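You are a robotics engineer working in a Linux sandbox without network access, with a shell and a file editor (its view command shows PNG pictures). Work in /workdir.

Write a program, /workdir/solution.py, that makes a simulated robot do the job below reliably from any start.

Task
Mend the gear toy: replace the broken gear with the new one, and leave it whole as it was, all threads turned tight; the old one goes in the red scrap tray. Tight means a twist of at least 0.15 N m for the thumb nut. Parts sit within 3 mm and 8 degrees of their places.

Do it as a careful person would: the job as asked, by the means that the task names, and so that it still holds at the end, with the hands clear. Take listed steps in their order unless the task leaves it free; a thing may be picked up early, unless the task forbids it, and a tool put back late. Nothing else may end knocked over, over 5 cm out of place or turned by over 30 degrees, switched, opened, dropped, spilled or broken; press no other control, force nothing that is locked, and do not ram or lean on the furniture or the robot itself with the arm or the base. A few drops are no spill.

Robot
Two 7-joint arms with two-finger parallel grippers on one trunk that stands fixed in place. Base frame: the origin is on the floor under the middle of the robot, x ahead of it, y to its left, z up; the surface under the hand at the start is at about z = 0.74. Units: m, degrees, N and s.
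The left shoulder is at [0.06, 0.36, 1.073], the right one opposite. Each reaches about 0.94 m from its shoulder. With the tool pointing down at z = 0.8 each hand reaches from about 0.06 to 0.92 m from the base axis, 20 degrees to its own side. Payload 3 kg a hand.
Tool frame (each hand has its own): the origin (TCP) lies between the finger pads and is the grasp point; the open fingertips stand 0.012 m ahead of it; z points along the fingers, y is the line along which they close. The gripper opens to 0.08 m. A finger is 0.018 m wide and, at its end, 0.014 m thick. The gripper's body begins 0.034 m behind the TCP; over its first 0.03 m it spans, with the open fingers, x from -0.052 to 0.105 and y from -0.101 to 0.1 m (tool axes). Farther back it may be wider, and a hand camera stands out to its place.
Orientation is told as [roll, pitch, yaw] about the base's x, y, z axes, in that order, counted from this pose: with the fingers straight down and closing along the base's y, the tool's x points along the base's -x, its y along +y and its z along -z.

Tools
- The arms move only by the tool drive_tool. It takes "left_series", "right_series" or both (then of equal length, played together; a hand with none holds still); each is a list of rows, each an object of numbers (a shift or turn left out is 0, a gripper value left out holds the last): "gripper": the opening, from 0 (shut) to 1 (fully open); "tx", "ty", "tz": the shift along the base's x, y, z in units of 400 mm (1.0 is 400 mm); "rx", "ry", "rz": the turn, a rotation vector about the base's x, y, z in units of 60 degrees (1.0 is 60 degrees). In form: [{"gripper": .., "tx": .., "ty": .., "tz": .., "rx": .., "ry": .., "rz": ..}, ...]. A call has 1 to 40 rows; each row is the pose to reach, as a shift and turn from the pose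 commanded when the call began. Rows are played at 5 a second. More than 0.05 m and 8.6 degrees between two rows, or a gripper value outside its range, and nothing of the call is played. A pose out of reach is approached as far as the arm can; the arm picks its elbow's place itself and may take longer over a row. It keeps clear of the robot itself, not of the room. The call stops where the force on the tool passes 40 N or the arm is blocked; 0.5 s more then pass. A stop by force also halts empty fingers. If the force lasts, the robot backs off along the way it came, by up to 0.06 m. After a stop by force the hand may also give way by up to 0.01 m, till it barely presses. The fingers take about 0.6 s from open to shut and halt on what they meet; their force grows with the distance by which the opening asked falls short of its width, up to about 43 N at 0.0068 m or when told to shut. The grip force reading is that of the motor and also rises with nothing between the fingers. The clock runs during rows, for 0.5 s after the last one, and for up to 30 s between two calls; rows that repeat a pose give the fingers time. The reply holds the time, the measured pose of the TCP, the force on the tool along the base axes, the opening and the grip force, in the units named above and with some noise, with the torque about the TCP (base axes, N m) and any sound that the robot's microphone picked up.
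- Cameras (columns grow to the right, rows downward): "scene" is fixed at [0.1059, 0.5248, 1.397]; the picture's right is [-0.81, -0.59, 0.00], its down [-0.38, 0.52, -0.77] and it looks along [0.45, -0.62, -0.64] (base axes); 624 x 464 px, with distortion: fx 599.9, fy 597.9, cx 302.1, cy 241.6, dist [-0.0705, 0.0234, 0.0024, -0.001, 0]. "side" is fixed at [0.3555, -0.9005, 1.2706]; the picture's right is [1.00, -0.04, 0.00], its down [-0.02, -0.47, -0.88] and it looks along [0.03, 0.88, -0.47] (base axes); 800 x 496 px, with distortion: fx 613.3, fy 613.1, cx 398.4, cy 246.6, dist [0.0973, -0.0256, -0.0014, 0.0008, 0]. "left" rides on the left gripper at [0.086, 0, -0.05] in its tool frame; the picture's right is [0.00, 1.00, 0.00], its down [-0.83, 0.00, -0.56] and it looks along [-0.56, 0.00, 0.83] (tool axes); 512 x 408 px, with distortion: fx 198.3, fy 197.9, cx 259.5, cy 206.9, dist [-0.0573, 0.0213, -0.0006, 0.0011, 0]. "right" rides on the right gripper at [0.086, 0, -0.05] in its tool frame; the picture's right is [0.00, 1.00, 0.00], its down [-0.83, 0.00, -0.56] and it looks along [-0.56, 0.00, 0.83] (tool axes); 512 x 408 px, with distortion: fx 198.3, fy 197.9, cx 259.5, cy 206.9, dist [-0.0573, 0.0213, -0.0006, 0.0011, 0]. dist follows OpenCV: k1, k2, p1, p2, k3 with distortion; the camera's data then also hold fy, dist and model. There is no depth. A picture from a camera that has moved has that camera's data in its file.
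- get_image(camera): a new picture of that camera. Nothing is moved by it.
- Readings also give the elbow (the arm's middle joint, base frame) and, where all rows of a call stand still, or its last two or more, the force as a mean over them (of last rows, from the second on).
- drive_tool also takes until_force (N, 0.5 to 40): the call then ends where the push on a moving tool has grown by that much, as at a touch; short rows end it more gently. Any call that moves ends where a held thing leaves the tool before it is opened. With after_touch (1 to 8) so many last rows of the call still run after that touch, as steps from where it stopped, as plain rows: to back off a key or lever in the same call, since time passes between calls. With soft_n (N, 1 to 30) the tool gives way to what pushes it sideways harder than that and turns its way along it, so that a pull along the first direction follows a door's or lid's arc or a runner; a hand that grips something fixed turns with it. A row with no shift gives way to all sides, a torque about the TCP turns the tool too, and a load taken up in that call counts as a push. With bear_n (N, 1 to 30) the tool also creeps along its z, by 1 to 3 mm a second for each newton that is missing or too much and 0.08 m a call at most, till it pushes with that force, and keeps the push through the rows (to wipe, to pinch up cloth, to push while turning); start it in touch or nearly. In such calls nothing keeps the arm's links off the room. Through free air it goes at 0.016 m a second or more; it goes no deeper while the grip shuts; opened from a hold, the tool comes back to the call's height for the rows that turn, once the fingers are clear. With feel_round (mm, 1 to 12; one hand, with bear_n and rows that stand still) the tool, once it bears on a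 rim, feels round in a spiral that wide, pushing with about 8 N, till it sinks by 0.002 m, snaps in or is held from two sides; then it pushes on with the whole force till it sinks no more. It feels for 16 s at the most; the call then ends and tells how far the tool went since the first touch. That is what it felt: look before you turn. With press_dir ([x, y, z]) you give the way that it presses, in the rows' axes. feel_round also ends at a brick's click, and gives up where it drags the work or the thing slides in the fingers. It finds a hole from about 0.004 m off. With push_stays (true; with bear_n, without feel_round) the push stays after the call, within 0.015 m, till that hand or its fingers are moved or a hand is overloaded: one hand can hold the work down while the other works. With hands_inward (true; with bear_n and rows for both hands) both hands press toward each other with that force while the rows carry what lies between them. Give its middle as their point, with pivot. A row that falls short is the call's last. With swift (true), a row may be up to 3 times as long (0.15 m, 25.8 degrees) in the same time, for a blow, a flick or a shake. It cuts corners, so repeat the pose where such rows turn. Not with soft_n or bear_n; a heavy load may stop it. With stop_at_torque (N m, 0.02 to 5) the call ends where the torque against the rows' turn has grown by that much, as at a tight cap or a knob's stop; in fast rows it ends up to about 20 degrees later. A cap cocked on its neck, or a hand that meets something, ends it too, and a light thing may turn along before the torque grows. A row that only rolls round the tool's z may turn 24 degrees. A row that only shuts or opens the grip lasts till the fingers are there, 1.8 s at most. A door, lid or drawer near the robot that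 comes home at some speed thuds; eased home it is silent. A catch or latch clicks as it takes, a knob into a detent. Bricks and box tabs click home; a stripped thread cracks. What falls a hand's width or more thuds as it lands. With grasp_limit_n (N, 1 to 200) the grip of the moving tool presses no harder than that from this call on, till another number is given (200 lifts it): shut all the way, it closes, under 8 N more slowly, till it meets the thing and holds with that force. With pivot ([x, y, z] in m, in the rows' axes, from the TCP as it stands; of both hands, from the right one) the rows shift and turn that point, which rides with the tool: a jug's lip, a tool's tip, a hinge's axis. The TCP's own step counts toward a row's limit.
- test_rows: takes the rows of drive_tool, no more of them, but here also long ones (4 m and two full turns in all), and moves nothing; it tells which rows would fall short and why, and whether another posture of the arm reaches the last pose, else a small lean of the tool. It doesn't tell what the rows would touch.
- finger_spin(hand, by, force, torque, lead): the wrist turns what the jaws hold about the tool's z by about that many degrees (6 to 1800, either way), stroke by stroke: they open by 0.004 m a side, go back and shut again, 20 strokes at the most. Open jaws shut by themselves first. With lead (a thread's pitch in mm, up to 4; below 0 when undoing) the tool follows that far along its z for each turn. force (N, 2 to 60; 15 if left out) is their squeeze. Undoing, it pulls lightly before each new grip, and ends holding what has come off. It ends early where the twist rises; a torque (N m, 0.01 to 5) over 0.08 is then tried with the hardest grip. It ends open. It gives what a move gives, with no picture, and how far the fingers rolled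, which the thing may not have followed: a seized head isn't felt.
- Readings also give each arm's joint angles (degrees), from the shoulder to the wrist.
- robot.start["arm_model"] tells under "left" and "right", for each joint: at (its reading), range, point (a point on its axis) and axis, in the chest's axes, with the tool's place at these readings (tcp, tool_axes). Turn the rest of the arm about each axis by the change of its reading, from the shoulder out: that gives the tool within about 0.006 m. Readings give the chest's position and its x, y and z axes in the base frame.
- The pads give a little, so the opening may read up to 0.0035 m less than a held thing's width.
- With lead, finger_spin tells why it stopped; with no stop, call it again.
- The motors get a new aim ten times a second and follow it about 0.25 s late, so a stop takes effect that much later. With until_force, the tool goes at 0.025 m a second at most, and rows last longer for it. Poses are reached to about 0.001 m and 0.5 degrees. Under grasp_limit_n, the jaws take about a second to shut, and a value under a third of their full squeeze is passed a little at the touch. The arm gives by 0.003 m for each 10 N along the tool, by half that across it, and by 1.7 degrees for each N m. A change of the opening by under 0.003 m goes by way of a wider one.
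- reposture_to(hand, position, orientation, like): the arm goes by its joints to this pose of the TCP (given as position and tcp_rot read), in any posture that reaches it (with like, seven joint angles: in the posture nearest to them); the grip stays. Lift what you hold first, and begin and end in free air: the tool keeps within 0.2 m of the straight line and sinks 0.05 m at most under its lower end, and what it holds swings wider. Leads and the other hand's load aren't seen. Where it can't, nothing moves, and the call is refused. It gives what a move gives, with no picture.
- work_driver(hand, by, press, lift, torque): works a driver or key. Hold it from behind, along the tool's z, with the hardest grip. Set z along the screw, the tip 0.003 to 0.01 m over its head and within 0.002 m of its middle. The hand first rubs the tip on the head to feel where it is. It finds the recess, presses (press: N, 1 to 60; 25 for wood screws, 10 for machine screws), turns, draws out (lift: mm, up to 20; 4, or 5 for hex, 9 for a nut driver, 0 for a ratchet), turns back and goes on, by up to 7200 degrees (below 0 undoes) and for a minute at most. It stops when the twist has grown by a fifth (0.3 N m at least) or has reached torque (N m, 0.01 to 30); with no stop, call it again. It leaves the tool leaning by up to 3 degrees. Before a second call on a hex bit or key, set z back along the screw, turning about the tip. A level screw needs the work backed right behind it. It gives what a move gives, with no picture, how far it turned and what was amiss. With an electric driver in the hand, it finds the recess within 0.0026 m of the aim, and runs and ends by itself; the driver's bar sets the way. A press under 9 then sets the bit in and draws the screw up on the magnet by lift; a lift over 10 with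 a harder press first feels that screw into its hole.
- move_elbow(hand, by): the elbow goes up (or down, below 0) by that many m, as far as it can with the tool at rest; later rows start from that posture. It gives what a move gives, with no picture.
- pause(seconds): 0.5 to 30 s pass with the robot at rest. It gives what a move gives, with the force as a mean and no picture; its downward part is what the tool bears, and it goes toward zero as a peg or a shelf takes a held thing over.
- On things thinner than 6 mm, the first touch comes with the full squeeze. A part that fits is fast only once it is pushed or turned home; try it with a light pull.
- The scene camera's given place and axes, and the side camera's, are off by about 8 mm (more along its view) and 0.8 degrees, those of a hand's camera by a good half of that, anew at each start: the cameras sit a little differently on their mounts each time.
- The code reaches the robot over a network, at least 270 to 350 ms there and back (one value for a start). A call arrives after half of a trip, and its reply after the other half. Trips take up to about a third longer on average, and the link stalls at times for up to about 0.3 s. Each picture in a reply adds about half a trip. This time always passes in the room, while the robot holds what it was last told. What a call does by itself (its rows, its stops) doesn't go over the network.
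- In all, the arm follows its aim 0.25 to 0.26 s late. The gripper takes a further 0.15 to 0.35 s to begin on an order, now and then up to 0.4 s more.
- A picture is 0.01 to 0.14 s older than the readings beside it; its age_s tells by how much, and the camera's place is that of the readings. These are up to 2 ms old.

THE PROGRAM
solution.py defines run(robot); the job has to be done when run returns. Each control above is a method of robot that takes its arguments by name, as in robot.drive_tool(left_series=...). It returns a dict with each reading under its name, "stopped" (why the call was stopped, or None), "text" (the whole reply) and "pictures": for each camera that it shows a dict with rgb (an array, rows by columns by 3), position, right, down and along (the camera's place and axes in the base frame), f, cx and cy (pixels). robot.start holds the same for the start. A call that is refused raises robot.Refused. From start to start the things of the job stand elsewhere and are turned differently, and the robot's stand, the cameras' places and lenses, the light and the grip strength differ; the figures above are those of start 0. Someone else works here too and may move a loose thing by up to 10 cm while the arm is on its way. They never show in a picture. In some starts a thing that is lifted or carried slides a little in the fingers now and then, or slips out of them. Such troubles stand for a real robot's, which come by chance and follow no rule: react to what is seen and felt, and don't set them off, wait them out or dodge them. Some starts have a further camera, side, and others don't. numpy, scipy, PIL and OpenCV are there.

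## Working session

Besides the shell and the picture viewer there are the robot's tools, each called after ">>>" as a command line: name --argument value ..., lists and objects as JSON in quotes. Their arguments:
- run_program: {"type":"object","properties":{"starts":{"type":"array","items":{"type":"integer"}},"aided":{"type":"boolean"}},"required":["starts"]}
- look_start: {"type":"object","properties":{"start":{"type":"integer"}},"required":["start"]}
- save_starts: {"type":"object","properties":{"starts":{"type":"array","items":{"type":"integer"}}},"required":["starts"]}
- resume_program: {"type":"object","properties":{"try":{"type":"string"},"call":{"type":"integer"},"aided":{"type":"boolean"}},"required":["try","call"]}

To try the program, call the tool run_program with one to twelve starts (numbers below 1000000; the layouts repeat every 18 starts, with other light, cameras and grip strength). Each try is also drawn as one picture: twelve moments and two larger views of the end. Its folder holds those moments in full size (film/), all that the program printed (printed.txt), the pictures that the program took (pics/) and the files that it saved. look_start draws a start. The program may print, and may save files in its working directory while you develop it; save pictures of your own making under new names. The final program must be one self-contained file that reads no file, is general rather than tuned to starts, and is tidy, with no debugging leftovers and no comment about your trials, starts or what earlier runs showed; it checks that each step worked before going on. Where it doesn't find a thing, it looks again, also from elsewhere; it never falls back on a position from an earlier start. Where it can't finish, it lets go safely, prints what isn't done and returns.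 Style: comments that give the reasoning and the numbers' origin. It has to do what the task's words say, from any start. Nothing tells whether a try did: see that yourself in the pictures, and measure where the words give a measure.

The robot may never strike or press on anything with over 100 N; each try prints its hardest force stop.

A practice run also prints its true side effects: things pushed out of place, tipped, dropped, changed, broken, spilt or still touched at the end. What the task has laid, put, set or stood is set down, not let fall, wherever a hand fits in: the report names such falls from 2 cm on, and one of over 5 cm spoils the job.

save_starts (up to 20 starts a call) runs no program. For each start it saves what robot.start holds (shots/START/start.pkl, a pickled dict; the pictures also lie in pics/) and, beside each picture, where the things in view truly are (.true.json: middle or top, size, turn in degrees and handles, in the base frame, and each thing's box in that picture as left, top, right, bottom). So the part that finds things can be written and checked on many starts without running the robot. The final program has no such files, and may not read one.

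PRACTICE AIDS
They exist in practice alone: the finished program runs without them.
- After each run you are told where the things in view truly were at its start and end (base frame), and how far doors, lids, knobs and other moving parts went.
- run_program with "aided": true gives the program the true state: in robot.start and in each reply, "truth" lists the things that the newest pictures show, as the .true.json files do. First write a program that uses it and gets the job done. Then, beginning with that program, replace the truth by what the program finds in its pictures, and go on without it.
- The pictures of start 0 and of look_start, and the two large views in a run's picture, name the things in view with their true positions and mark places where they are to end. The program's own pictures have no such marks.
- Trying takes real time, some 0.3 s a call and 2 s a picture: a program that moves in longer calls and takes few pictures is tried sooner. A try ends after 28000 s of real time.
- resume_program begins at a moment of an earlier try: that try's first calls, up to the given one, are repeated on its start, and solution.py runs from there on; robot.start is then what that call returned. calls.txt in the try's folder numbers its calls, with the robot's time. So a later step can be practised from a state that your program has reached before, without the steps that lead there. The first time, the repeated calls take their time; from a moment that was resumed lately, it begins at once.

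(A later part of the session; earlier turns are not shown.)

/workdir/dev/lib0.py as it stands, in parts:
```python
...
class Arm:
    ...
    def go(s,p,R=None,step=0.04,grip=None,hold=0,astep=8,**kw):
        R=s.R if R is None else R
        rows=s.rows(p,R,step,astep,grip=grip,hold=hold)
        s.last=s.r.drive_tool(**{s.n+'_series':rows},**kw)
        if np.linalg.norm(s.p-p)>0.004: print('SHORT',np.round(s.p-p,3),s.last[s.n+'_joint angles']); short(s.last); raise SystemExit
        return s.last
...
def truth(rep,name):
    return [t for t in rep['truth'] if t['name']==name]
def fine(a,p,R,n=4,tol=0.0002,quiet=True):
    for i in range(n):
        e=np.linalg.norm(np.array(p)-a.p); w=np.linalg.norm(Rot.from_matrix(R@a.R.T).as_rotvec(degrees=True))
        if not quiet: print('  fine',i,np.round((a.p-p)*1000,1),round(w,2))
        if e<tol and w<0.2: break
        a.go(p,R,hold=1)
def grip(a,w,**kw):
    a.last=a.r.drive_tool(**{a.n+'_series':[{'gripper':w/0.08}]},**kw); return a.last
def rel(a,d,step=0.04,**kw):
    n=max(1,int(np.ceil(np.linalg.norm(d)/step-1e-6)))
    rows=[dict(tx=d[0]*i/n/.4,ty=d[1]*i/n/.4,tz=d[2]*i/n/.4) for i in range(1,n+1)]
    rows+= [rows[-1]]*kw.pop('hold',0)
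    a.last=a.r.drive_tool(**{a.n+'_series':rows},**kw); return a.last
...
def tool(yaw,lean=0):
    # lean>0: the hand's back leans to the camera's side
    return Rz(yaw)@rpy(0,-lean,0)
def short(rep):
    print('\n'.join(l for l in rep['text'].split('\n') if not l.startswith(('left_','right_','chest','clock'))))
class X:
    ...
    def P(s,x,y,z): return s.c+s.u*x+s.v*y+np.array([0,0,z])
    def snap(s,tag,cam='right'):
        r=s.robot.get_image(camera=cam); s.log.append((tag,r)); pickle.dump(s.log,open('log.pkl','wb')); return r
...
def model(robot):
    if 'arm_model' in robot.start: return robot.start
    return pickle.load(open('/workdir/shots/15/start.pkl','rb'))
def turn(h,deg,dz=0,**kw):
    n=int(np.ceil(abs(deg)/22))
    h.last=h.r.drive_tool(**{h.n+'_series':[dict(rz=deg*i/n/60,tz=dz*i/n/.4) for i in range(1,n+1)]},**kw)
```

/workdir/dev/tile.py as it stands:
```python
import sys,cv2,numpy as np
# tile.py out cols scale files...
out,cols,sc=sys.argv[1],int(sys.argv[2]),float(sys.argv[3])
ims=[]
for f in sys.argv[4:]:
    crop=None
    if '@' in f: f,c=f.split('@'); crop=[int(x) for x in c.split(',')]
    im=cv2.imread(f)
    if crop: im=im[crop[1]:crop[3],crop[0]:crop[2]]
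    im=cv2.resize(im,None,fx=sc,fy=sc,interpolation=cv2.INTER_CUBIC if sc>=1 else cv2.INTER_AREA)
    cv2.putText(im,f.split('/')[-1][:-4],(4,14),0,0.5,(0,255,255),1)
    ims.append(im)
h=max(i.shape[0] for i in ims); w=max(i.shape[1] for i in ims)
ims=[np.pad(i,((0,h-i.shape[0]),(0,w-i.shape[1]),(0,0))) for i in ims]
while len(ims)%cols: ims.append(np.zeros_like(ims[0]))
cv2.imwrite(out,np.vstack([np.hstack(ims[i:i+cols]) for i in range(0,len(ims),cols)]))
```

View /workdir/start0/pics/000_scene.png

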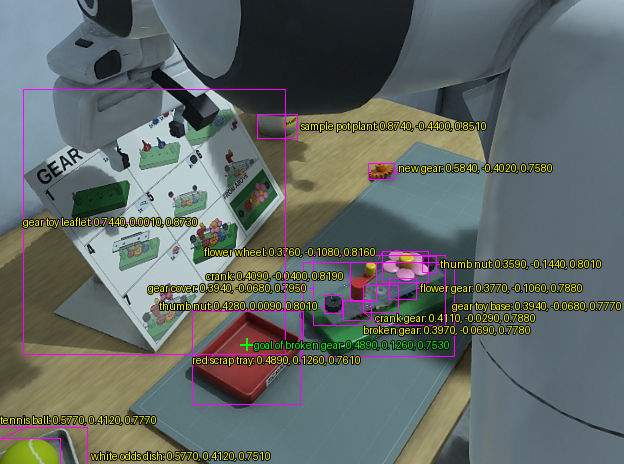

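```bash
cd /workdir; ls runs/011_start15/pics runs/018_start15/pics runs/012_start15/pics runs/013_start15/pics; tail -15 runs/011_start15/calls.txt | cut -c1-200; cat solution.py | sed -n '/^def run/,$p'
```

```text
runs/011_start15/pics:
000_left.json
000_left.png
000_right.json
000_right.png
000_scene.json
000_scene.png
000_side.json
000_side.png
015_right.json
015_right.png
028_right.json
028_right.png
039_right.json
039_right.png
055_left.json
055_left.png
069_left.json
069_left.png
071_left.json
071_left.png
081_left.json
081_left.png
088_left.json
088_left.png

runs/012_start15/pics:
089_left.json
089_left.png
101_left.json
101_left.png
104_left.json
104_left.png
106_left.json
106_left.png
108_left.json
108_left.png
110_left.json
110_left.png
113_left.json
113_left.png

runs/013_start15/pics:
090_left.json
090_left.png
098_left.json
098_left.png
110_left.json
110_left.png
121_left.json
121_left.png
131_left.json
131_left.png
142_left.json
142_left.png
153_left.json
153_left.png
163_left.json
163_left.png
173_left.json
173_left.png
184_left.json
184_left.png
189_left.json
189_left.png
195_left.json
195_left.png
201_left.json
201_left.png
206_left.json
206_left.png
212_left.json
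212_left.png
217_left.json
217_left.png
223_left.json
223_left.png

runs/018_start15/pics:
181_left.json
181_left.png
183_left.json
183_left.png
185_left.json
185_left.png
187_left.json
187_left.png
57 90.7 s get_image
58 92.1 s drive_tool
59 95.4 s drive_tool
60 97.1 s drive_tool
61 98.8 s drive_tool
62 100.9 s drive_tool
63 102.3 s drive_tool
64 103.4 s drive_tool
65 103.8 s get_image
66 105.3 s drive_tool
67 108.1 s drive_tool
68 109.6 s drive_tool
69 110.8 s drive_tool
70 112.0 s drive_tool
71 112.3 s get_image
def run(robot):
    x=X(robot,(0.3817,-0.0900),-89.6); a,b,P,yaw=x.a,x.b,x.P,x.yaw; S=model(robot)
    def st(tag):
        b.show(tag); print(b.last['left_joint angles']); t=truth(x.snap('n','left'),'thumb nut'); t=max(t,key=lambda t:t['centre'][1]); print('   ',t['centre'],t['yaw'],t['tilt'])
    b.last=robot.drive_tool(left_series=[dict(rz=-180*i/9/60,tz=0) for i in range(1,6)]); st('part')
    for i in range(3):
        turn(b,-20); st('more')
```

```bash
cd /workdir; python dev/tile.py dev/a.png 3 2 runs/011_start15/pics/071_left.png@130,170,390,370 runs/011_start15/pics/081_left.png@130,170,390,370 runs/011_start15/pics/088_left.png@130,170,390,370 runs/018_start15/pics/181_left.png@130,170,390,370 runs/018_start15/pics/183_left.png@130,170,390,370 runs/018_start15/pics/185_left.png@130,170,390,370; cat runs/018_start15/printed.txt | cut -c1-220; cat runs/017_start15/printed.txt | cut -c1-220 | tail -30
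```

```text
part l 262.8 [0.3815, -0.0058, 0.8116] [0.1, -0.3, -10.0] F [-0.5, 0.7, 0.3] T [-0.03, -0.04, 0.07] w 0.0341 
[73.4, 20.7, -21.9, 138.9, 19.2, 22.7, 25.1]
    [0.353, -0.016, 0.804] -84.0 0
more l 264.4 [0.3817, -0.0066, 0.8128] [0.0, -0.5, -30.0] F [2.4, -1.8, 1.9] T [-0.05, 0.03, 0.06] w 0.0341 
[70.8, 20.2, -19.5, 139.1, 17.3, 22.3, 6.4]
    [0.352, -0.015, 0.804] -83.0 0
more l 266.0 [0.3816, -0.0072, 0.8126] [0.0, -0.5, -49.7] F [2.8, -4.1, 1.5] T [-0.03, 0.01, 0.12] w 0.0342 
[65.9, 19.6, -15.1, 139.2, 13.8, 21.8, -10.8]
    [0.346, -0.009, 0.804] -80.0 0
more l 267.5 [0.3812, -0.0073, 0.8125] [0.0, -0.4, -69.6] F [1.1, -4.1, 1.9] T [-0.06, 0.09, 0.09] w 0.0342 
[61.2, 19.3, -10.9, 139.3, 10.1, 21.7, -28.0]
    [0.342, 0.0, 0.804] -79.0 0
now l 263.6 [0.3809, -0.0075, 0.8124] [0.1, -0.7, -90.3] F [-0.3, -1.9, 1.5] T [0.01, 0.02, 0.06] w 0.0341 
    [0.344, 0.012, 0.804] -76.0 0
orce: 0.2
right_joint angles: [-14.5, -31.1, 21.5, 167.2, 16.3, 43.1, -8.2]
right_elbow: [-0.0275, -0.3038, 1.3851]
left joints allow a turn about the tool's z of: [210.0, -200.0]
chest position: [-0.0003, -0.0002, 1.0729]
chest axes: [[1.0, 0.0, 0.0001], [0.0, 1.0, 0.0001], [-0.0001, -0.0001, 1.0]]
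shut l 267.2 [0.3811, -0.0058, 0.8114] [-0.2, -0.3, -89.4] F [-0.93, -0.95, 0.38] T [-0.01, 0.01, 0.14] w 0.0026 
    [0.352, 0.015, 0.804] -74.0 0
```

View /workdir/dev/a.png

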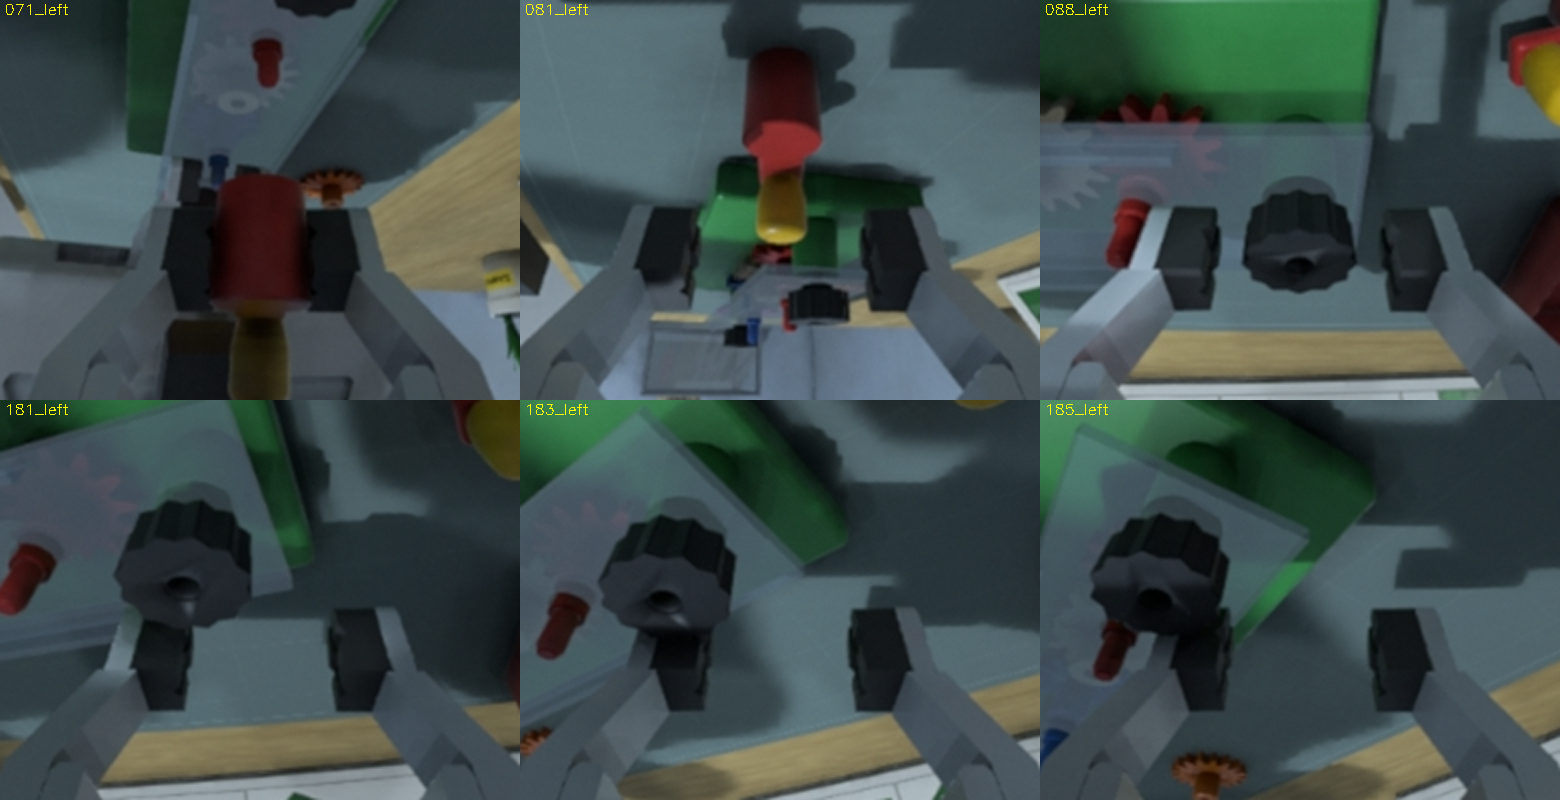

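```bash
cd /workdir; cat dev/lib0.py > solution.py; cat >> solution.py <<'EOF'
def run(robot):
    x=X(robot,(0.3817,-0.0900),-89.6); a,b,P,yaw=x.a,x.b,x.P,x.yaw; S=model(robot)
    def st(tag):
        l=b.last; r=x.snap('n','left'); t=truth(r,'thumb nut'); t=max(t,key=lambda t:t['centre'][1]); print(l['left_position'],l['left_tcp_rot'],l['left_force'],l['left_grip_width'],'nut',t['centre'],t['yaw'],t['tilt'], l['stopped'])
    st('0')
    for i in range(7):
        turn(b,-15); st('more')
EOF
sed -n '140,150p' runs/014_start15/calls.txt | cut -c1-200; head -5 runs/018_start15/calls.txt; tail -12 runs/018_start15/calls.txt
```

```text
140 254.1 s drive_tool
141 255.8 s drive_tool
142 258.4 s drive_tool
143 258.7 s get_image
144 261.0 s drive_tool
145 263.6 s drive_tool
146 266.6 s drive_tool
147 268.1 s drive_tool
148 268.5 s get_image
1 4.1 s reposture_to
2 5.8 s drive_tool
3 7.2 s drive_tool
4 8.4 s drive_tool
5 10.3 s drive_tool
141 255.8 s drive_tool
142 258.4 s drive_tool
143 258.7 s get_image
144 261.0 s drive_tool
145 262.8 s drive_tool
146 263.2 s get_image
147 264.4 s drive_tool
148 264.7 s get_image
149 266.0 s drive_tool
150 266.3 s get_image
151 267.5 s drive_tool
152 267.8 s get_image
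```

>>> resume_program --try "runs/014_start15" --call 144 --aided true

```text
start 15: the program ran to its end; ended at 272 s after 15 calls; force stops 0; side effects: none; picture: runs/019_start15/film.png
truly, at the start (base frame, m): gear toy base middle [0.38, -0.089, 0.777], turned -90.0 degrees; crank gear middle [0.38, -0.047, 0.788], turned -75.0 degrees; flower gear middle [0.381, -0.131, 0.788], turned -75.0 degrees; new gear middle [0.494, -0.236, 0.759], turned 116.0 degrees; gear cover middle [0.38, -0.089, 0.795], turned -90.0 degrees; thumb nut middle [0.38, -0.005, 0.801], turned -90.0 degrees; thumb nut middle [0.381, -0.173, 0.801], turned -90.0 degrees; crank middle [0.383, -0.058, 0.819], turned -75.0 degrees; flower wheel middle [0.381, -0.133, 0.816], turned -75.0 degrees; broken gear middle [0.383, -0.089, 0.778], turned -90.0 degrees; scrap top [0.474, 0.161, 0.753], turned -90.0 degrees; red scrap tray middle [0.474, 0.161, 0.761], turned -90.0 degrees; gear toy leaflet middle [0.743, 0.01, 0.873], turned -87.0 degrees; repair board middle [0.396, -0.11, 0.744], turned -90.0 degrees; sample pot plant middle [0.874, -0.44, 0.851], turned -90.0 degrees; tennis ball middle [0.634, 0.42, 0.777], turned 101.0 degrees
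truly, at the end (base frame, m): gear toy base middle [0.382, -0.089, 0.777], turned -89.0 degrees; crank gear middle [0.382, -0.047, 0.788], turned -72.0 degrees; flower gear middle [0.383, -0.131, 0.788], turned -75.0 degrees; new gear middle [0.494, -0.236, 0.759], turned 116.0 degrees; gear cover middle [0.382, -0.089, 0.795], turned -89.0 degrees; thumb nut middle [0.381, -0.005, 0.804], turned -90.0 degrees; thumb nut middle [0.383, -0.173, 0.801], turned -89.0 degrees; crank middle [0.343, 0.07, 0.771], turned -74.0 degrees; flower wheel middle [0.412, -0.293, 0.768], turned -75.0 degrees; broken gear middle [0.385, -0.089, 0.778], turned -90.0 degrees; scrap top [0.475, 0.161, 0.753], turned -90.0 degrees; repair board middle [0.396, -0.11, 0.744], turned -90.0 degrees; red scrap tray middle [0.475, 0.161, 0.761], turned -90.0 degrees; gear toy leaflet middle [0.743, 0.01, 0.873], turned -87.0 degrees
[0.3811, -0.005, 0.8113] [0.1, -0.2, 90.3] [-0.2, 0.3, -0.1] 0.0387 nut [0.381, -0.005, 0.804] -90.0 0 None
[0.3812, -0.0051, 0.8122] [0.0, -0.3, 75.0] [0.0, 0.0, 1.0] 0.034 nut [0.381, -0.005, 0.804] -90.0 0 None
[0.3808, -0.0053, 0.8119] [0.1, -0.3, 59.9] [-0.6, 0.1, 0.7] 0.034 nut [0.381, -0.005, 0.804] -90.0 0 None
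[0.381, -0.0053, 0.8118] [0.1, -0.3, 45.3] [-0.2, 0.1, -0.9] 0.034 nut [0.381, -0.005, 0.804] -90.0 0 None
[0.3808, -0.0055, 0.8118] [0.1, -0.4, 30.0] [-1.2, -0.5, -0.4] 0.034 nut [0.381, -0.005, 0.804] -90.0 0 None
[0.381, -0.0057, 0.8114] [0.2, -0.4, 15.2] [0.1, 0.8, -0.7] 0.034 nut [0.381, -0.005, 0.804] -90.0 0 None
[0.3812, -0.006, 0.8122] [0.2, -0.4, 0.2] [-0.4, -0.8, 0.1] 0.034 nut [0.381, -0.005, 0.804] -90.0 0 None
[0.3818, -0.0054, 0.8124] [0.2, -0.4, -14.7] [0.4, 0.4, -0.1] 0.034 nut [0.381, -0.005, 0.804] -90.0 0 None
```

```bash
cd /workdir; cat dev/lib0.py > solution.py; cat >> solution.py <<'EOF'
def run(robot):
    x=X(robot,(0.3817,-0.0900),-89.6); a,b,P,yaw=x.a,x.b,x.P,x.yaw; S=model(robot)
    def st(tag):
        l=b.last; r=x.snap('n','left'); t=truth(r,'thumb nut'); t=max(t,key=lambda t:t['centre'][1]); print(l['left_position'],l['left_tcp_rot'],l['left_force'],l['left_grip_width'],'nut',t['centre'],t['yaw'],t['tilt'], l['stopped'], l['left_joint angles'])
    st('0')
    b.last=robot.drive_tool(left_series=[dict(rz=-20*i/60,tz=0) for i in range(1,4)]); st('part')
    b.last=robot.drive_tool(left_series=[dict(rz=-20*i/60,tz=0) for i in range(1,4)]); st('part')
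    b.last=robot.drive_tool(left_series=[dict(rz=-20*i/60,tz=0) for i in range(1,4)]); st('part')
    for k in range(2):
        b.last=robot.drive_tool(left_series=[dict(rz=20*i/60,tz=0) for i in range(1,10)]); st('fwd')
        b.last=robot.drive_tool(left_series=[dict(rz=-20*i/60,tz=0) for i in range(1,10)]); st('back')
EOF
```

```text
(no output)
```

>>> resume_program --try "runs/014_start15" --call 144 --aided true

```text
start 15: the program ran to its end; ended at 280 s after 15 calls; force stops 0; side effects: none; picture: runs/020_start15/film.png
truly, at the start (base frame, m): gear toy base middle [0.38, -0.089, 0.777], turned -90.0 degrees; crank gear middle [0.38, -0.047, 0.788], turned -75.0 degrees; flower gear middle [0.381, -0.131, 0.788], turned -75.0 degrees; new gear middle [0.494, -0.236, 0.759], turned 116.0 degrees; gear cover middle [0.38, -0.089, 0.795], turned -90.0 degrees; thumb nut middle [0.38, -0.005, 0.801], turned -90.0 degrees; thumb nut middle [0.381, -0.173, 0.801], turned -90.0 degrees; crank middle [0.383, -0.058, 0.819], turned -75.0 degrees; flower wheel middle [0.381, -0.133, 0.816], turned -75.0 degrees; broken gear middle [0.383, -0.089, 0.778], turned -90.0 degrees; scrap top [0.474, 0.161, 0.753], turned -90.0 degrees; red scrap tray middle [0.474, 0.161, 0.761], turned -90.0 degrees; gear toy leaflet middle [0.743, 0.01, 0.873], turned -87.0 degrees; repair board middle [0.396, -0.11, 0.744], turned -90.0 degrees; sample pot plant middle [0.874, -0.44, 0.851], turned -90.0 degrees; tennis ball middle [0.634, 0.42, 0.777], turned 101.0 degrees
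truly, at the end (base frame, m): gear toy base middle [0.382, -0.089, 0.777], turned -89.0 degrees; crank gear middle [0.382, -0.047, 0.788], turned -72.0 degrees; flower gear middle [0.383, -0.131, 0.788], turned -75.0 degrees; new gear middle [0.494, -0.236, 0.759], turned 116.0 degrees; gear cover middle [0.382, -0.089, 0.795], turned -89.0 degrees; thumb nut middle [0.381, -0.005, 0.804], turned -90.0 degrees; thumb nut middle [0.383, -0.173, 0.801], turned -89.0 degrees; crank middle [0.343, 0.07, 0.771], turned -74.0 degrees; flower wheel middle [0.412, -0.293, 0.768], turned -75.0 degrees; broken gear middle [0.385, -0.089, 0.778], turned -90.0 degrees; repair board middle [0.396, -0.11, 0.744], turned -90.0 degrees; red scrap tray middle [0.475, 0.161, 0.761], turned -90.0 degrees; gear toy leaflet middle [0.743, 0.01, 0.873], turned -87.0 degrees
[0.3811, -0.005, 0.8113] [0.1, -0.2, 90.3] [-0.2, 0.3, -0.1] 0.0387 nut [0.381, -0.005, 0.804] -90.0 0 None [94.0, 26.2, -40.5, 137.2, 37.8, 27.7, 112.3]
[0.381, -0.0054, 0.8112] [0.0, -0.4, 29.7] [-0.5, -1.1, 0.9] 0.0341 nut [0.381, -0.005, 0.804] -90.0 0 None [82.7, 22.6, -30.1, 138.4, 26.9, 24.3, 59.4]
[0.3813, -0.0054, 0.8121] [0.2, -0.4, -30.1] [-0.2, 0.4, -0.1] 0.0341 nut [0.381, -0.005, 0.804] -90.0 0 None [70.8, 20.2, -19.5, 139.3, 16.8, 22.2, 6.7]
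[0.3815, -0.0056, 0.8121] [0.0, -0.3, -90.0] [0.4, 0.2, 0.3] 0.0341 nut [0.381, -0.005, 0.804] -90.0 0 None [56.0, 19.0, -6.5, 139.5, 6.2, 21.6, -45.9]
[0.3814, -0.005, 0.8119] [0.1, -0.4, 90.8] [0.9, 0.8, -0.5] 0.0341 nut [0.381, -0.005, 0.804] -90.0 0 None [94.2, 26.2, -40.8, 137.2, 37.6, 27.9, 112.9]
[0.3807, -0.0054, 0.8118] [0.1, -0.3, -89.9] [-0.5, 0.5, 0.2] 0.0341 nut [0.381, -0.005, 0.804] -90.0 0 None [56.0, 18.9, -6.5, 139.7, 6.2, 21.3, -45.7]
[0.3811, -0.0059, 0.8119] [-0.1, -0.5, 90.8] [0.4, -0.4, 0.5] 0.0341 nut [0.381, -0.005, 0.804] -90.0 0 None [95.0, 26.5, -41.4, 137.1, 38.0, 28.0, 112.9]
[0.3817, -0.0051, 0.8118] [-0.1, -0.2, -90.1] [0.6, 0.7, 0.0] 0.0341 nut [0.381, -0.005, 0.804] -90.0 0 None [57.9, 19.1, -8.2, 139.5, 7.7, 21.7, -47.1]
```

```bash
cd /workdir; ls runs/012_start15; cut -c1-400 runs/012_start15/printed.txt | head -50; tail -22 runs/012_start15/calls.txt
```

```text
calls.txt
film
film.png
log.pkl
pics
printed.txt
solution.py
grip l 116.4 [0.3812, -0.0058, 0.8094] [0.0, -0.3, 0.1] F [-0.22, -0.28, 0.13] T [-0.03, 0.04, 0.03] w 0.0252 
3.2 -0.02 | 6.3 -0.01 | 9.2 -0.03 | 12.4 -0.02 | 15.1 0.01 | 18.1 -0.03 | 
      gear toy base [0.381, -0.09, 0.777] -89.0 0 [0.749, 0.805]
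      thumb nut [0.381, -0.006, 0.801] -72.0 0 [0.794, 0.808]
      thumb nut [0.382, -0.174, 0.801] -89.0 0 [0.794, 0.808]
spin l 187.8 [0.3802, -0.0061, 0.8088] [1.1, -0.3, -91.3] F [0.19, 0.29, 0.03] T [0.01, -0.02, -0.01] w 0.0 the grip shut on nothing
fingers rolled: -610.0
strokes: 4
stopped: the grip shut on nothing
      gear toy base [0.347, -0.099, 0.777] -79.0 0 [0.749, 0.805]
      thumb nut [0.331, -0.016, 0.803] -171.0 0 [0.796, 0.81]
      thumb nut [0.363, -0.181, 0.801] -79.0 0 [0.794, 0.808]
spin l 190.8 [0.3802, -0.0061, 0.8088] [1.1, -0.3, -91.3] F [0.21, -0.03, -0.12] T [-0.01, -0.02, -0.01] w 0.0 the jaws are shut, and hold nothing
fingers rolled: 0.0
strokes: 0
stopped: the jaws are shut, and hold nothing
      gear toy base [0.347, -0.099, 0.777] -79.0 0 [0.749, 0.805]
      thumb nut [0.331, -0.016, 0.803] -171.0 0 [0.796, 0.81]
      thumb nut [0.363, -0.181, 0.801] -79.0 0 [0.794, 0.808]
spin l 193.6 [0.3802, -0.0061, 0.8088] [1.1, -0.3, -91.3] F [0.18, 0.02, -0.08] T [0.0, 0.03, 0.01] w 0.0 the jaws are shut, and hold nothing
fingers rolled: 0.0
strokes: 0
stopped: the jaws are shut, and hold nothing
      gear toy base [0.347, -0.099, 0.777] -79.0 0 [0.749, 0.805]
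      thumb nut [0.331, -0.016, 0.803] -171.0 0 [0.796, 0.81]
      thumb nut [0.363, -0.181, 0.801] -79.0 0 [0.794, 0.808]
spin l 196.3 [0.3802, -0.0061, 0.8088] [1.1, -0.3, -91.3] F [0.01, -0.02, 0.0] T [-0.01, -0.01, 0.02] w 0.0 the jaws are shut, and hold nothing
fingers rolled: 0.0
strokes: 0
stopped: the jaws are shut, and hold nothing
      gear toy base [0.347, -0.099, 0.777] -79.0 0 [0.749, 0.805]
      thumb nut [0.331, -0.016, 0.803] -171.0 0 [0.796, 0.81]
      thumb nut [0.363, -0.181, 0.801] -79.0 0 [0.794, 0.808]
spin l 199.2 [0.3802, -0.0061, 0.8088] [1.1, -0.3, -91.3] F [0.16, 0.14, 0.06] T [0.01, 0.02, -0.02] w 0.0 the jaws are shut, and hold nothing
fingers rolled: 0.0
strokes: 0
stopped: the jaws are shut, and hold nothing
      gear toy base [0.347, -0.099, 0.777] -79.0 0 [0.749, 0.805]
      thumb nut [0.331, -0.016, 0.803] -171.0 0 [0.796, 0.81]
      thumb nut [0.363, -0.181, 0.801] -79.0 0 [0.794, 0.808]
70 112.0 s drive_tool
71 112.3 s get_image
72 113.7 s drive_tool
73 114.9 s drive_tool
74 116.4 s drive_tool
75 117.8 s drive_tool
76 119.2 s drive_tool
77 120.6 s drive_tool
78 122.1 s drive_tool
79 123.5 s drive_tool
80 125.0 s drive_tool
81 125.2 s get_image
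82 187.8 s finger_spin
83 188.3 s get_image
84 190.8 s finger_spin
85 191.1 s get_image
86 193.6 s finger_spin
87 193.9 s get_image
88 196.3 s finger_spin
89 196.8 s get_image
90 199.2 s finger_spin
91 199.5 s get_image
```

```bash
cd /workdir; cat dev/lib0.py > solution.py; cat >> solution.py <<'EOF'
def run(robot):
    x=X(robot,(0.3817,-0.0900),-89.6); a,b,P,yaw=x.a,x.b,x.P,x.yaw; S=model(robot)
    def st(tag):
        l=b.last; r=x.snap('n','left'); t=truth(r,'thumb nut'); t=max(t,key=lambda t:t['centre'][1]); print(l['clock'],l['left_position'],l['left_tcp_rot'],l['left_force'],l['left_grip_width'],'nut',t['centre'],t['yaw'],t['tilt'], l['stopped'], l['left_joint angles'])
    st('0')
    grip(b,0.034)
    fine(b,P(-0.084,0,0.8155),tool(0))
    for i in range(3):
        b.last=robot.finger_spin(hand='left',by=-1800,force=12,lead=-1.0); short(b.last); st('spin')
        if b.last['left_grip_width']<0.028: break
EOF
```

```text
(no output)
```

>>> resume_program --try "runs/011_start15" --call 71 --aided true

```text
start 15: the program ran to its end; ended at 309 s after 12 calls; force stops 0; side effects: sp nut1 is still touched; picture: runs/021_start15/film.png
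truly, at the start (base frame, m): gear toy base middle [0.38, -0.089, 0.777], turned -90.0 degrees; crank gear middle [0.38, -0.047, 0.788], turned -75.0 degrees; flower gear middle [0.381, -0.131, 0.788], turned -75.0 degrees; new gear middle [0.494, -0.236, 0.759], turned 116.0 degrees; gear cover middle [0.38, -0.089, 0.795], turned -90.0 degrees; thumb nut middle [0.38, -0.005, 0.801], turned -90.0 degrees; thumb nut middle [0.381, -0.173, 0.801], turned -90.0 degrees; crank middle [0.383, -0.058, 0.819], turned -75.0 degrees; flower wheel middle [0.381, -0.133, 0.816], turned -75.0 degrees; broken gear middle [0.383, -0.089, 0.778], turned -90.0 degrees; scrap top [0.474, 0.161, 0.753], turned -90.0 degrees; red scrap tray middle [0.474, 0.161, 0.761], turned -90.0 degrees; gear toy leaflet middle [0.743, 0.01, 0.873], turned -87.0 degrees; repair board middle [0.396, -0.11, 0.744], turned -90.0 degrees; sample pot plant middle [0.874, -0.44, 0.851], turned -90.0 degrees; tennis ball middle [0.634, 0.42, 0.777], turned 101.0 degrees
truly, at the end (base frame, m): gear toy base middle [0.381, -0.083, 0.777], turned -89.0 degrees; crank gear middle [0.381, -0.041, 0.788], turned -72.0 degrees; flower gear middle [0.382, -0.125, 0.788], turned -75.0 degrees; new gear middle [0.494, -0.236, 0.759], turned 116.0 degrees; gear cover middle [0.381, -0.083, 0.795], turned -89.0 degrees; thumb nut middle [0.38, 0.0, 0.812], turned -13.0 degrees; thumb nut middle [0.382, -0.167, 0.801], turned -89.0 degrees; crank middle [0.343, 0.07, 0.771], turned -74.0 degrees; flower wheel middle [0.412, -0.293, 0.768], turned -75.0 degrees; broken gear middle [0.384, -0.083, 0.778], turned -90.0 degrees; scrap top [0.475, 0.161, 0.753], turned -90.0 degrees; repair board middle [0.396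, -0.11, 0.744], turned -90.0 degrees; red scrap tray middle [0.475, 0.161, 0.761], turned -90.0 degrees; gear toy leaflet middle [0.743, 0.01, 0.873], turned -87.0 degrees
112.3 [0.38, -0.0053, 0.8094] [0.3, 0.1, 0.1] [-0.2, 0.3, -0.1] 0.0404 nut [0.381, -0.006, 0.801] -89.0 0 None [32.5, 20.0, 14.4, 139.1, -13.3, 22.4, 58.6]
fingers rolled: -810.0
strokes: 6
183.9 [0.3808, -0.0029, 0.8181] [0.6, 0.3, 90.8] [0.4, 0.1, -0.7] 0.0395 nut [0.381, -0.003, 0.803] -2.0 0 None [84.2, 21.5, -32.1, 138.7, 28.3, 25.7, 118.8]
fingers rolled: -720.0
strokes: 5
247.4 [0.3801, -0.0005, 0.8211] [0.6, 0.2, 91.5] [0.4, -0.3, 0.5] 0.0398 nut [0.38, -0.001, 0.805] -13.0 0 None [86.4, 21.3, -34.3, 139.1, 29.2, 26.2, 118.8]
fingers rolled: -720.0
strokes: 5
stopped: it has come off its thread and is still held
308.8 [0.38, 0.0001, 0.8276] [0.9, 0.3, 92.3] [0.3, -0.1, 0.1] 0.0248 nut [0.38, 0.0, 0.812] -13.0 1 it has come off its thread and is still held [88.2, 20.4, -36.4, 139.3, 29.0, 27.3, 119.6]
```

```bash
cd /workdir; cat >> dev/lib0.py <<'EOF'
def J(h): return h.last[h.n+'_joint angles']
def drive(h,rows,**kw):
    h.last=h.r.drive_tool(**{h.n+'_series':rows},**kw); return h.last
def nutpos(x,h,which):
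    r=x.snap('n',h.n); t=truth(r,'thumb nut'); b=truth(r,'gear toy base')
    return [(q['centre'],q['yaw'],q['tilt']) for q in t],[(q['centre'],q['yaw']) for q in b]
def stroke(h,deg,pitch=0.001,n=12,op=0.033,N=12,back=True):
    dz=pitch*deg/360
    rows=[dict(gripper=0)]+[dict(rz=deg*i/n/60,tz=dz*i/n/.4) for i in range(1,n+1)]
    if back:
        rows+=[dict(rows[-1]),dict(rows[-1],gripper=op/0.08)]+[dict(rz=deg*(n-i)/n/60,tz=dz/.4) for i in range(1,n+1)]
    return drive(h,rows,grasp_limit_n=N)
EOF
cat dev/lib0.py > solution.py; cat >> solution.py <<'EOF'
def run(robot):
    x=X(robot,(0.3817,-0.0900),-89.6); a,b,P,yaw=x.a,x.b,x.P,x.yaw; S=model(robot)
    def st(h,tag):
        l=h.last; n=h.n; print(tag,l['clock'],l[n+'_position'],l[n+'_tcp_rot'],l.get(n+'_mean force',l[n+'_force']),l[n+'_grip_width'],l['stopped'],J(h)[2],J(h)[6])
    grip(b,0.033)
    p=P(-0.084,0,0.8155)
    b.go(p,tool(0))
    turn(b,-190-J(b)[6]); st(b,'turned')
    y0=b.last['left_tcp_rot'][2]
    fine(b,p,tool(y0),n=2); st(b,'fine')
    for i in range(8):
        stroke(b,286); st(b,'stroke')
        if i in(3,7): print(nutpos(x,b,0))
    stroke(b,286,back=False); st(b,'last')
    rel(b,[0,0,0.003],hold=3); st(b,'pull'); print(nutpos(x,b,0))
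    rel(b,[0,0,0.012],hold=3); st(b,'lift'); print(nutpos(x,b,0))
EOF
```

```text
(no output)
```

>>> resume_program --try "runs/011_start15" --call 71 --aided true

```text
start 15: the program ran to its end; ended at 188 s after 20 calls; force stops 0; side effects: sp nut1 is still touched; picture: runs/022_start15/film.png
truly, at the start (base frame, m): gear toy base middle [0.38, -0.089, 0.777], turned -90.0 degrees; crank gear middle [0.38, -0.047, 0.788], turned -75.0 degrees; flower gear middle [0.381, -0.131, 0.788], turned -75.0 degrees; new gear middle [0.494, -0.236, 0.759], turned 116.0 degrees; gear cover middle [0.38, -0.089, 0.795], turned -90.0 degrees; thumb nut middle [0.38, -0.005, 0.801], turned -90.0 degrees; thumb nut middle [0.381, -0.173, 0.801], turned -90.0 degrees; crank middle [0.383, -0.058, 0.819], turned -75.0 degrees; flower wheel middle [0.381, -0.133, 0.816], turned -75.0 degrees; broken gear middle [0.383, -0.089, 0.778], turned -90.0 degrees; scrap top [0.474, 0.161, 0.753], turned -90.0 degrees; red scrap tray middle [0.474, 0.161, 0.761], turned -90.0 degrees; gear toy leaflet middle [0.743, 0.01, 0.873], turned -87.0 degrees; repair board middle [0.396, -0.11, 0.744], turned -90.0 degrees; sample pot plant middle [0.874, -0.44, 0.851], turned -90.0 degrees; tennis ball middle [0.634, 0.42, 0.777], turned 101.0 degrees
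truly, at the end (base frame, m): gear toy base middle [0.382, -0.089, 0.777], turned -89.0 degrees; crank gear middle [0.382, -0.047, 0.788], turned -72.0 degrees; flower gear middle [0.383, -0.131, 0.788], turned -75.0 degrees; new gear middle [0.494, -0.236, 0.759], turned 116.0 degrees; gear cover middle [0.382, -0.089, 0.795], turned -89.0 degrees; thumb nut middle [0.381, -0.005, 0.822], turned -50.0 degrees; thumb nut middle [0.383, -0.173, 0.801], turned -89.0 degrees; crank middle [0.343, 0.07, 0.771], turned -74.0 degrees; flower wheel middle [0.412, -0.293, 0.768], turned -75.0 degrees; broken gear middle [0.385, -0.089, 0.778], turned -90.0 degrees; repair board middle [0.396, -0.11, 0.744], turned -90.0 degrees; red scrap tray middle [0.475, 0.161, 0.761], turned -90.0 degrees; gear toy leaflet middle [0.743, 0.01, 0.873], turned -87.0 degrees
turned 117.9 [0.3804, -0.0073, 0.8156] [-0.1, -0.1, 112.5] [0.5, -0.7, -0.6] 0.0335 None 56.0 -161.2
fine 120.3 [0.3811, -0.0056, 0.8156] [0.3, 0.1, 112.5] [-0.8, 0.0, 0.2] 0.0335 None 56.2 -161.8
stroke 127.6 [0.3812, -0.0054, 0.8168] [-0.1, 0.5, 111.7] [0.0, 0.0, -0.6] 0.033 None 56.6 -161.8
stroke 134.9 [0.3817, -0.0057, 0.8167] [-0.1, 0.4, 112.0] [-0.1, 1.1, 0.7] 0.0338 None 56.3 -161.7
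stroke 142.2 [0.3808, -0.0059, 0.8181] [0.2, 0.5, 112.0] [-0.1, 0.4, -1.3] 0.0335 None 56.7 -162.0
stroke 149.8 [0.3814, -0.0054, 0.8185] [-0.2, 0.3, 112.0] [0.4, -0.1, 0.2] 0.0328 None 57.4 -161.5
([([0.381, -0.005, 0.804], -35.0, 0), ([0.383, -0.173, 0.801], -89.0, 0)], [([0.382, -0.089, 0.777], -89.0)])
stroke 157.5 [0.3807, -0.0056, 0.8202] [0.0, 0.6, 112.0] [-0.3, -0.3, -0.2] 0.0332 None 57.4 -161.9
stroke 164.6 [0.3817, -0.0056, 0.8211] [0.1, 0.1, 111.7] [0.8, 0.3, 0.8] 0.0327 None 57.4 -162.8
stroke 171.9 [0.3807, -0.0048, 0.821] [0.1, 0.6, 111.9] [0.1, 0.2, 0.2] 0.0334 None 57.8 -162.1
stroke 179.1 [0.3808, -0.0057, 0.8223] [0.1, 0.2, 112.0] [-0.8, -0.5, 0.1] 0.0326 None 57.7 -162.5
([([0.381, -0.005, 0.807], 24.0, 0), ([0.383, -0.173, 0.801], -89.0, 0)], [([0.382, -0.089, 0.777], -89.0)])
last 183.6 [0.3813, -0.0053, 0.8228] [0.0, 0.4, 38.4] [-0.3, -0.4, 0.6] 0.0253 None 8.6 90.9
pull 185.2 [0.3814, -0.0053, 0.825] [0.1, 0.3, 38.1] [0.11, -0.08, -0.28] 0.0253 None 8.7 90.6
([([0.381, -0.005, 0.81], -50.0, 0), ([0.383, -0.173, 0.801], -89.0, 0)], [([0.382, -0.089, 0.777], -89.0)])
lift 187.5 [0.3813, -0.0053, 0.837] [0.1, 0.3, 38.1] [-0.06, -0.07, 0.01] 0.0253 None 9.2 90.1
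([([0.381, -0.005, 0.822], -50.0, 0), ([0.383, -0.173, 0.801], -89.0, 0)], [([0.382, -0.089, 0.777], -89.0)])
```

```bash
cd /workdir; cat dev/lib0.py > solution.py; cat >> solution.py <<'EOF'
def run(robot):
    x=X(robot,(0.3817,-0.0900),-89.6); a,b,P,yaw=x.a,x.b,x.P,x.yaw; S=model(robot)
    def st(h,tag):
        l=h.last; n=h.n; print(tag,l['clock'],l[n+'_position'],l.get(n+'_mean force',l[n+'_force']),l[n+'_ft_torque'][2],l[n+'_grip_width'],(l['stopped'] or '')[:30])
    p0=np.array([0.3813,-0.0054,0.829]); R=b.R
    for off in ([0,0.0025],[0,0.0015],[0,0.0008],[0,0]):
        fine(b,p0+[off[0],off[1],0],R,n=3); st(b,'over %s'%off)
        rel(b,[0,0,-0.012],step=0.001,until_force=2); rel(b,[0,0,0],hold=2); st(b,'  down')
        if off[1]: b.go([b.p[0],b.p[1],0.831])
    print(nutpos(x,b,0))
    for i in range(7):
        rel(b,[0,0,-0.0003]) if 0 else None
        stroke(b,-286); st(b,'stroke')
        if i in (0,1,3,6): print(nutpos(x,b,0)[0][0])
    grip(b,0,grasp_limit_n=15)
    for i in range(4):
        drive(b,[dict(rz=-7*k/60,tz=-0.001*7*k/360/.4) for k in range(1,11)],stop_at_torque=0.06); st(b,'seat'); print(b.last['left_tcp_rot'])
        if b.last['stopped']: break
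    print(nutpos(x,b,0))
EOF
```

```text
(no output)
```

>>> resume_program --try "runs/022_start15" --call 91 --aided true

```text
start 15: the program ran to its end; ended at 247 s after 41 calls; force stops 1, the hardest at 40 N; side effects: none; picture: runs/023_start15/film.png
truly, at the start (base frame, m): gear toy base middle [0.38, -0.089, 0.777], turned -90.0 degrees; crank gear middle [0.38, -0.047, 0.788], turned -75.0 degrees; flower gear middle [0.381, -0.131, 0.788], turned -75.0 degrees; new gear middle [0.494, -0.236, 0.759], turned 116.0 degrees; gear cover middle [0.38, -0.089, 0.795], turned -90.0 degrees; thumb nut middle [0.38, -0.005, 0.801], turned -90.0 degrees; thumb nut middle [0.381, -0.173, 0.801], turned -90.0 degrees; crank middle [0.383, -0.058, 0.819], turned -75.0 degrees; flower wheel middle [0.381, -0.133, 0.816], turned -75.0 degrees; broken gear middle [0.383, -0.089, 0.778], turned -90.0 degrees; scrap top [0.474, 0.161, 0.753], turned -90.0 degrees; red scrap tray middle [0.474, 0.161, 0.761], turned -90.0 degrees; gear toy leaflet middle [0.743, 0.01, 0.873], turned -87.0 degrees; repair board middle [0.396, -0.11, 0.744], turned -90.0 degrees; sample pot plant middle [0.874, -0.44, 0.851], turned -90.0 degrees; tennis ball middle [0.634, 0.42, 0.777], turned 101.0 degrees
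truly, at the end (base frame, m): gear toy base middle [0.383, -0.089, 0.777], turned -90.0 degrees; crank gear middle [0.382, -0.047, 0.788], turned -72.0 degrees; flower gear middle [0.383, -0.131, 0.788], turned -75.0 degrees; new gear middle [0.494, -0.236, 0.759], turned 116.0 degrees; gear cover middle [0.383, -0.089, 0.795], turned -90.0 degrees; thumb nut middle [0.382, -0.005, 0.806], turned -156.0 degrees; thumb nut middle [0.383, -0.173, 0.801], turned -90.0 degrees; crank middle [0.343, 0.07, 0.771], turned -74.0 degrees; flower wheel middle [0.412, -0.293, 0.768], turned -75.0 degrees; broken gear middle [0.386, -0.089, 0.778], turned -90.0 degrees; scrap top [0.475, 0.161, 0.753], turned -90.0 degrees; repair board middle [0.396, -0.11, 0.744], turned -90.0 degrees; red scrap tray middle [0.475, 0.161, 0.761], turned -90.0 degrees; gear toy leaflet middle [0.743, 0.01, 0.873], turned -87.0 degrees
over [0, 0.0025] 191.7 [0.3819, -0.002, 0.8296] [0.2, 0.6, -0.7] 0.0 0.0253 
  down 194.9 [0.3827, -0.0027, 0.8272] [0.22, 0.18, 0.33] 0.0 0.0253 
over [0, 0.0015] 199.7 [0.3815, -0.0043, 0.8291] [-1.4, -0.1, -0.3] -0.02 0.0253 
  down 202.8 [0.3811, -0.0042, 0.8258] [0.21, -0.39, -0.03] -0.02 0.0253 
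over [0, 0.0008] 207.5 [0.3817, -0.0047, 0.8289] [-0.3, -0.4, -0.2] 0.01 0.0253 
  down 211.7 [0.3818, -0.0048, 0.822] [-0.23, 0.03, 0.17] -0.02 0.0253 
over [0, 0] 216.5 [0.3813, -0.0051, 0.8283] [0.0, 0.1, 0.1] 0.06 0.0253 
  down 219.5 [0.3816, -0.0045, 0.8268] [-0.03, 0.31, 0.11] -0.01 0.0253 
([([0.381, -0.005, 0.812], -49.0, 2), ([0.383, -0.171, 0.801], -89.0, 0)], [([0.382, -0.087, 0.777], -89.0)])
stroke 226.7 [0.3812, -0.0047, 0.8259] [-0.8, -0.2, -0.1] 0.02 0.0331 
([0.381, -0.003, 0.807], 26.0, 0)
stroke 230.3 [0.3816, -0.0052, 0.826] [-8.3, 1.4, 16.6] -0.04 0.0147 stopped in row 8 (left hand): 
([0.382, -0.005, 0.807], -86.0, 0)
stroke 234.5 [0.3802, -0.0057, 0.826] [-1.2, 0.1, 0.4] -0.01 0.0 stopped in row 11 (left hand):
stroke 236.6 [0.3804, -0.0053, 0.8261] [0.5, -0.4, -0.2] -0.02 0.0 
([0.382, -0.005, 0.806], -156.0, 0)
stroke 238.2 [0.3804, -0.0053, 0.8261] [0.0, 0.5, 0.6] -0.01 0.0 
stroke 239.5 [0.3804, -0.0053, 0.8261] [-0.5, -0.3, 0.3] 0.01 0.0 
stroke 240.8 [0.3804, -0.0053, 0.8261] [0.2, 0.5, -0.1] -0.02 0.0 
([0.382, -0.005, 0.806], -156.0, 0)
seat 243.3 [0.3804, -0.0053, 0.8261] [-0.5, -0.1, -0.8] 0.0 0.0 
[0.8, 0.1, 53.1]
seat 244.3 [0.3804, -0.0053, 0.8261] [0.2, -1.1, 1.2] 0.03 0.0 
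[0.8, 0.1, 53.1]
seat 245.4 [0.3804, -0.0053, 0.8261] [-1.0, 0.6, -0.2] -0.01 0.0 
[0.8, 0.1, 53.1]
seat 246.5 [0.3804, -0.0053, 0.8261] [0.0, 1.0, -0.5] 0.01 0.0 
[0.8, 0.1, 53.1]
([([0.382, -0.005, 0.806], -156.0, 0), ([0.383, -0.173, 0.801], -90.0, 0)], [([0.383, -0.089, 0.777], -90.0)])
```

```bash
cd /workdir; cat dev/lib0.py > solution.py; cat >> solution.py <<'EOF'
def run(robot):
    x=X(robot,(0.3817,-0.0900),-89.6); a,b,P,yaw=x.a,x.b,x.P,x.yaw; S=model(robot)
    def st(h,tag):
        l=h.last; n=h.n; print(tag,l['clock'],l[n+'_position'],l.get(n+'_mean force',l[n+'_force']),l[n+'_ft_torque'][2],l[n+'_grip_width'],(l['stopped'] or '')[:30])
    p0=np.array([0.3813,-0.0054,0.829]); R=b.R
    fine(b,p0,R,n=2); st(b,'over')
    rel(b,[0,0,-0.012],step=0.001,until_force=3); short(b.last); rel(b,[0,0,0],hold=2); st(b,'  down')
    if b.p[2]>0.8235: return
    print(nutpos(x,b,0))
    for i in range(6):
        stroke(b,-286); st(b,'stroke')
        if b.last['stopped']: return
        if i in (0,1,3,5): print(nutpos(x,b,0)[0][0])
    for k in range(3):
        grip(b,0,grasp_limit_n=15); y0=J(b)[6]
        drive(b,[dict(rz=-7*k/60,tz=-0.001*7*k/360/.4) for k in range(1,40)],stop_at_torque=0.06); st(b,'seat'); print(b.last['left_tcp_rot']); short(b.last)
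        print(nutpos(x,b,0)[0][0])
        if J(b)[6]>-140: break
        grip(b,0.033); turn(b,273)
    for k in range(12):
        drive(b,[dict(rz=-3/60)]*3); print(b.last['left_tcp_rot'][2],b.last['left_ft_torque'][2],end=' | ')
        if abs(b.last['left_ft_torque'][2])>0.25: break
    print(nutpos(x,b,0))
EOF
```

```text
(no output)
```

>>> resume_program --try "runs/022_start15" --call 91 --aided true

```text
start 15: the program ran to its end; ended at 284 s after 36 calls; force stops 0; side effects: sp nut1 is still touched; picture: runs/024_start15/film.png
truly, at the start (base frame, m): gear toy base middle [0.38, -0.089, 0.777], turned -90.0 degrees; crank gear middle [0.38, -0.047, 0.788], turned -75.0 degrees; flower gear middle [0.381, -0.131, 0.788], turned -75.0 degrees; new gear middle [0.494, -0.236, 0.759], turned 116.0 degrees; gear cover middle [0.38, -0.089, 0.795], turned -90.0 degrees; thumb nut middle [0.38, -0.005, 0.801], turned -90.0 degrees; thumb nut middle [0.381, -0.173, 0.801], turned -90.0 degrees; crank middle [0.383, -0.058, 0.819], turned -75.0 degrees; flower wheel middle [0.381, -0.133, 0.816], turned -75.0 degrees; broken gear middle [0.383, -0.089, 0.778], turned -90.0 degrees; scrap top [0.474, 0.161, 0.753], turned -90.0 degrees; red scrap tray middle [0.474, 0.161, 0.761], turned -90.0 degrees; gear toy leaflet middle [0.743, 0.01, 0.873], turned -87.0 degrees; repair board middle [0.396, -0.11, 0.744], turned -90.0 degrees; sample pot plant middle [0.874, -0.44, 0.851], turned -90.0 degrees; tennis ball middle [0.634, 0.42, 0.777], turned 101.0 degrees
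truly, at the end (base frame, m): gear toy base middle [0.382, -0.089, 0.777], turned -90.0 degrees; crank gear middle [0.382, -0.047, 0.788], turned -72.0 degrees; flower gear middle [0.382, -0.131, 0.788], turned -75.0 degrees; new gear middle [0.494, -0.236, 0.759], turned 116.0 degrees; gear cover middle [0.382, -0.089, 0.795], turned -90.0 degrees; thumb nut middle [0.382, -0.005, 0.801], turned -64.0 degrees; thumb nut middle [0.382, -0.173, 0.801], turned -90.0 degrees; crank middle [0.343, 0.07, 0.771], turned -74.0 degrees; flower wheel middle [0.412, -0.293, 0.768], turned -75.0 degrees; broken gear middle [0.385, -0.089, 0.778], turned -90.0 degrees; repair board middle [0.396, -0.11, 0.744], turned -90.0 degrees; red scrap tray middle [0.475, 0.161, 0.761], turned -90.0 degrees; gear toy leaflet middle [0.743, 0.01, 0.873], turned -87.0 degrees
over 190.5 [0.3814, -0.0055, 0.8293] [-0.1, -0.2, -0.2] -0.02 0.0253 
left joints allow a turn about the tool's z of: [340.0, -70.0]
stopped in row 9 (left hand): the force on the tool changed by as much as was asked; the commanded pose now lies on the row's line, as far along as the tool got
  down 194.6 [0.3809, -0.0047, 0.8219] [-0.06, 0.04, -0.09] 0.0 0.0253 
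([([0.381, -0.005, 0.807], -50.0, 0), ([0.383, -0.173, 0.801], -89.0, 0)], [([0.382, -0.089, 0.777], -89.0)])
stroke 201.7 [0.3812, -0.0056, 0.8217] [0.8, 0.5, 0.5] -0.01 0.0334 
([0.382, -0.005, 0.806], 26.0, 0)
stroke 209.4 [0.381, -0.0053, 0.8212] [-0.1, 0.9, -0.5] 0.01 0.0329 
([0.381, -0.005, 0.805], 99.0, 0)
stroke 217.3 [0.3813, -0.0067, 0.8208] [0.3, -1.1, -0.3] 0.01 0.0329 
stroke 224.7 [0.3817, -0.0048, 0.8197] [-0.2, 0.5, 0.3] -0.03 0.0328 
([0.381, -0.005, 0.804], -112.0, 0)
stroke 232.4 [0.3819, -0.0058, 0.8186] [0.3, 0.1, 0.5] -0.03 0.033 
stroke 239.8 [0.3813, -0.0057, 0.8173] [-0.4, -0.3, 0.3] 0.0 0.0327 
([0.382, -0.005, 0.802], 37.0, 0)
seat 251.4 [0.381, -0.0058, 0.817] [-1.7, -2.6, -0.1] 0.0 0.025 
[0.0, 0.3, 125.2]
left joints allow a turn about the tool's z of: [70.0, -350.0]
([0.38, -0.005, 0.801], 124.0, 0)
seat 264.9 [0.3814, -0.0053, 0.8159] [-0.6, 0.5, 0.9] 0.02 0.0252 stopped in row 26 (left hand):
[0.0, 0.2, -133.5]
left joints allow a turn about the tool's z of: [170.0, -250.0]
stopped in row 26 (left hand): the torque grew by the amount asked; the commanded pose is now the measured one
([0.381, -0.005, 0.801], -48.0, 0)
-136.7 0.02 | -139.5 0.05 | -142.3 0.0 | -145.4 0.07 | -148.4 0.05 | -151.3 0.07 | -154.4 0.08 | -157.3 0.06 | -160.4 0.03 | -163.5 -0.04 | -166.4 0.01 | -169.3 0.06 | ([([0.382, -0.005, 0.801], -64.0, 0), ([0.382, -0.173, 0.801], -90.0, 0)], [([0.382, -0.089, 0.777], -90.0)])
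```

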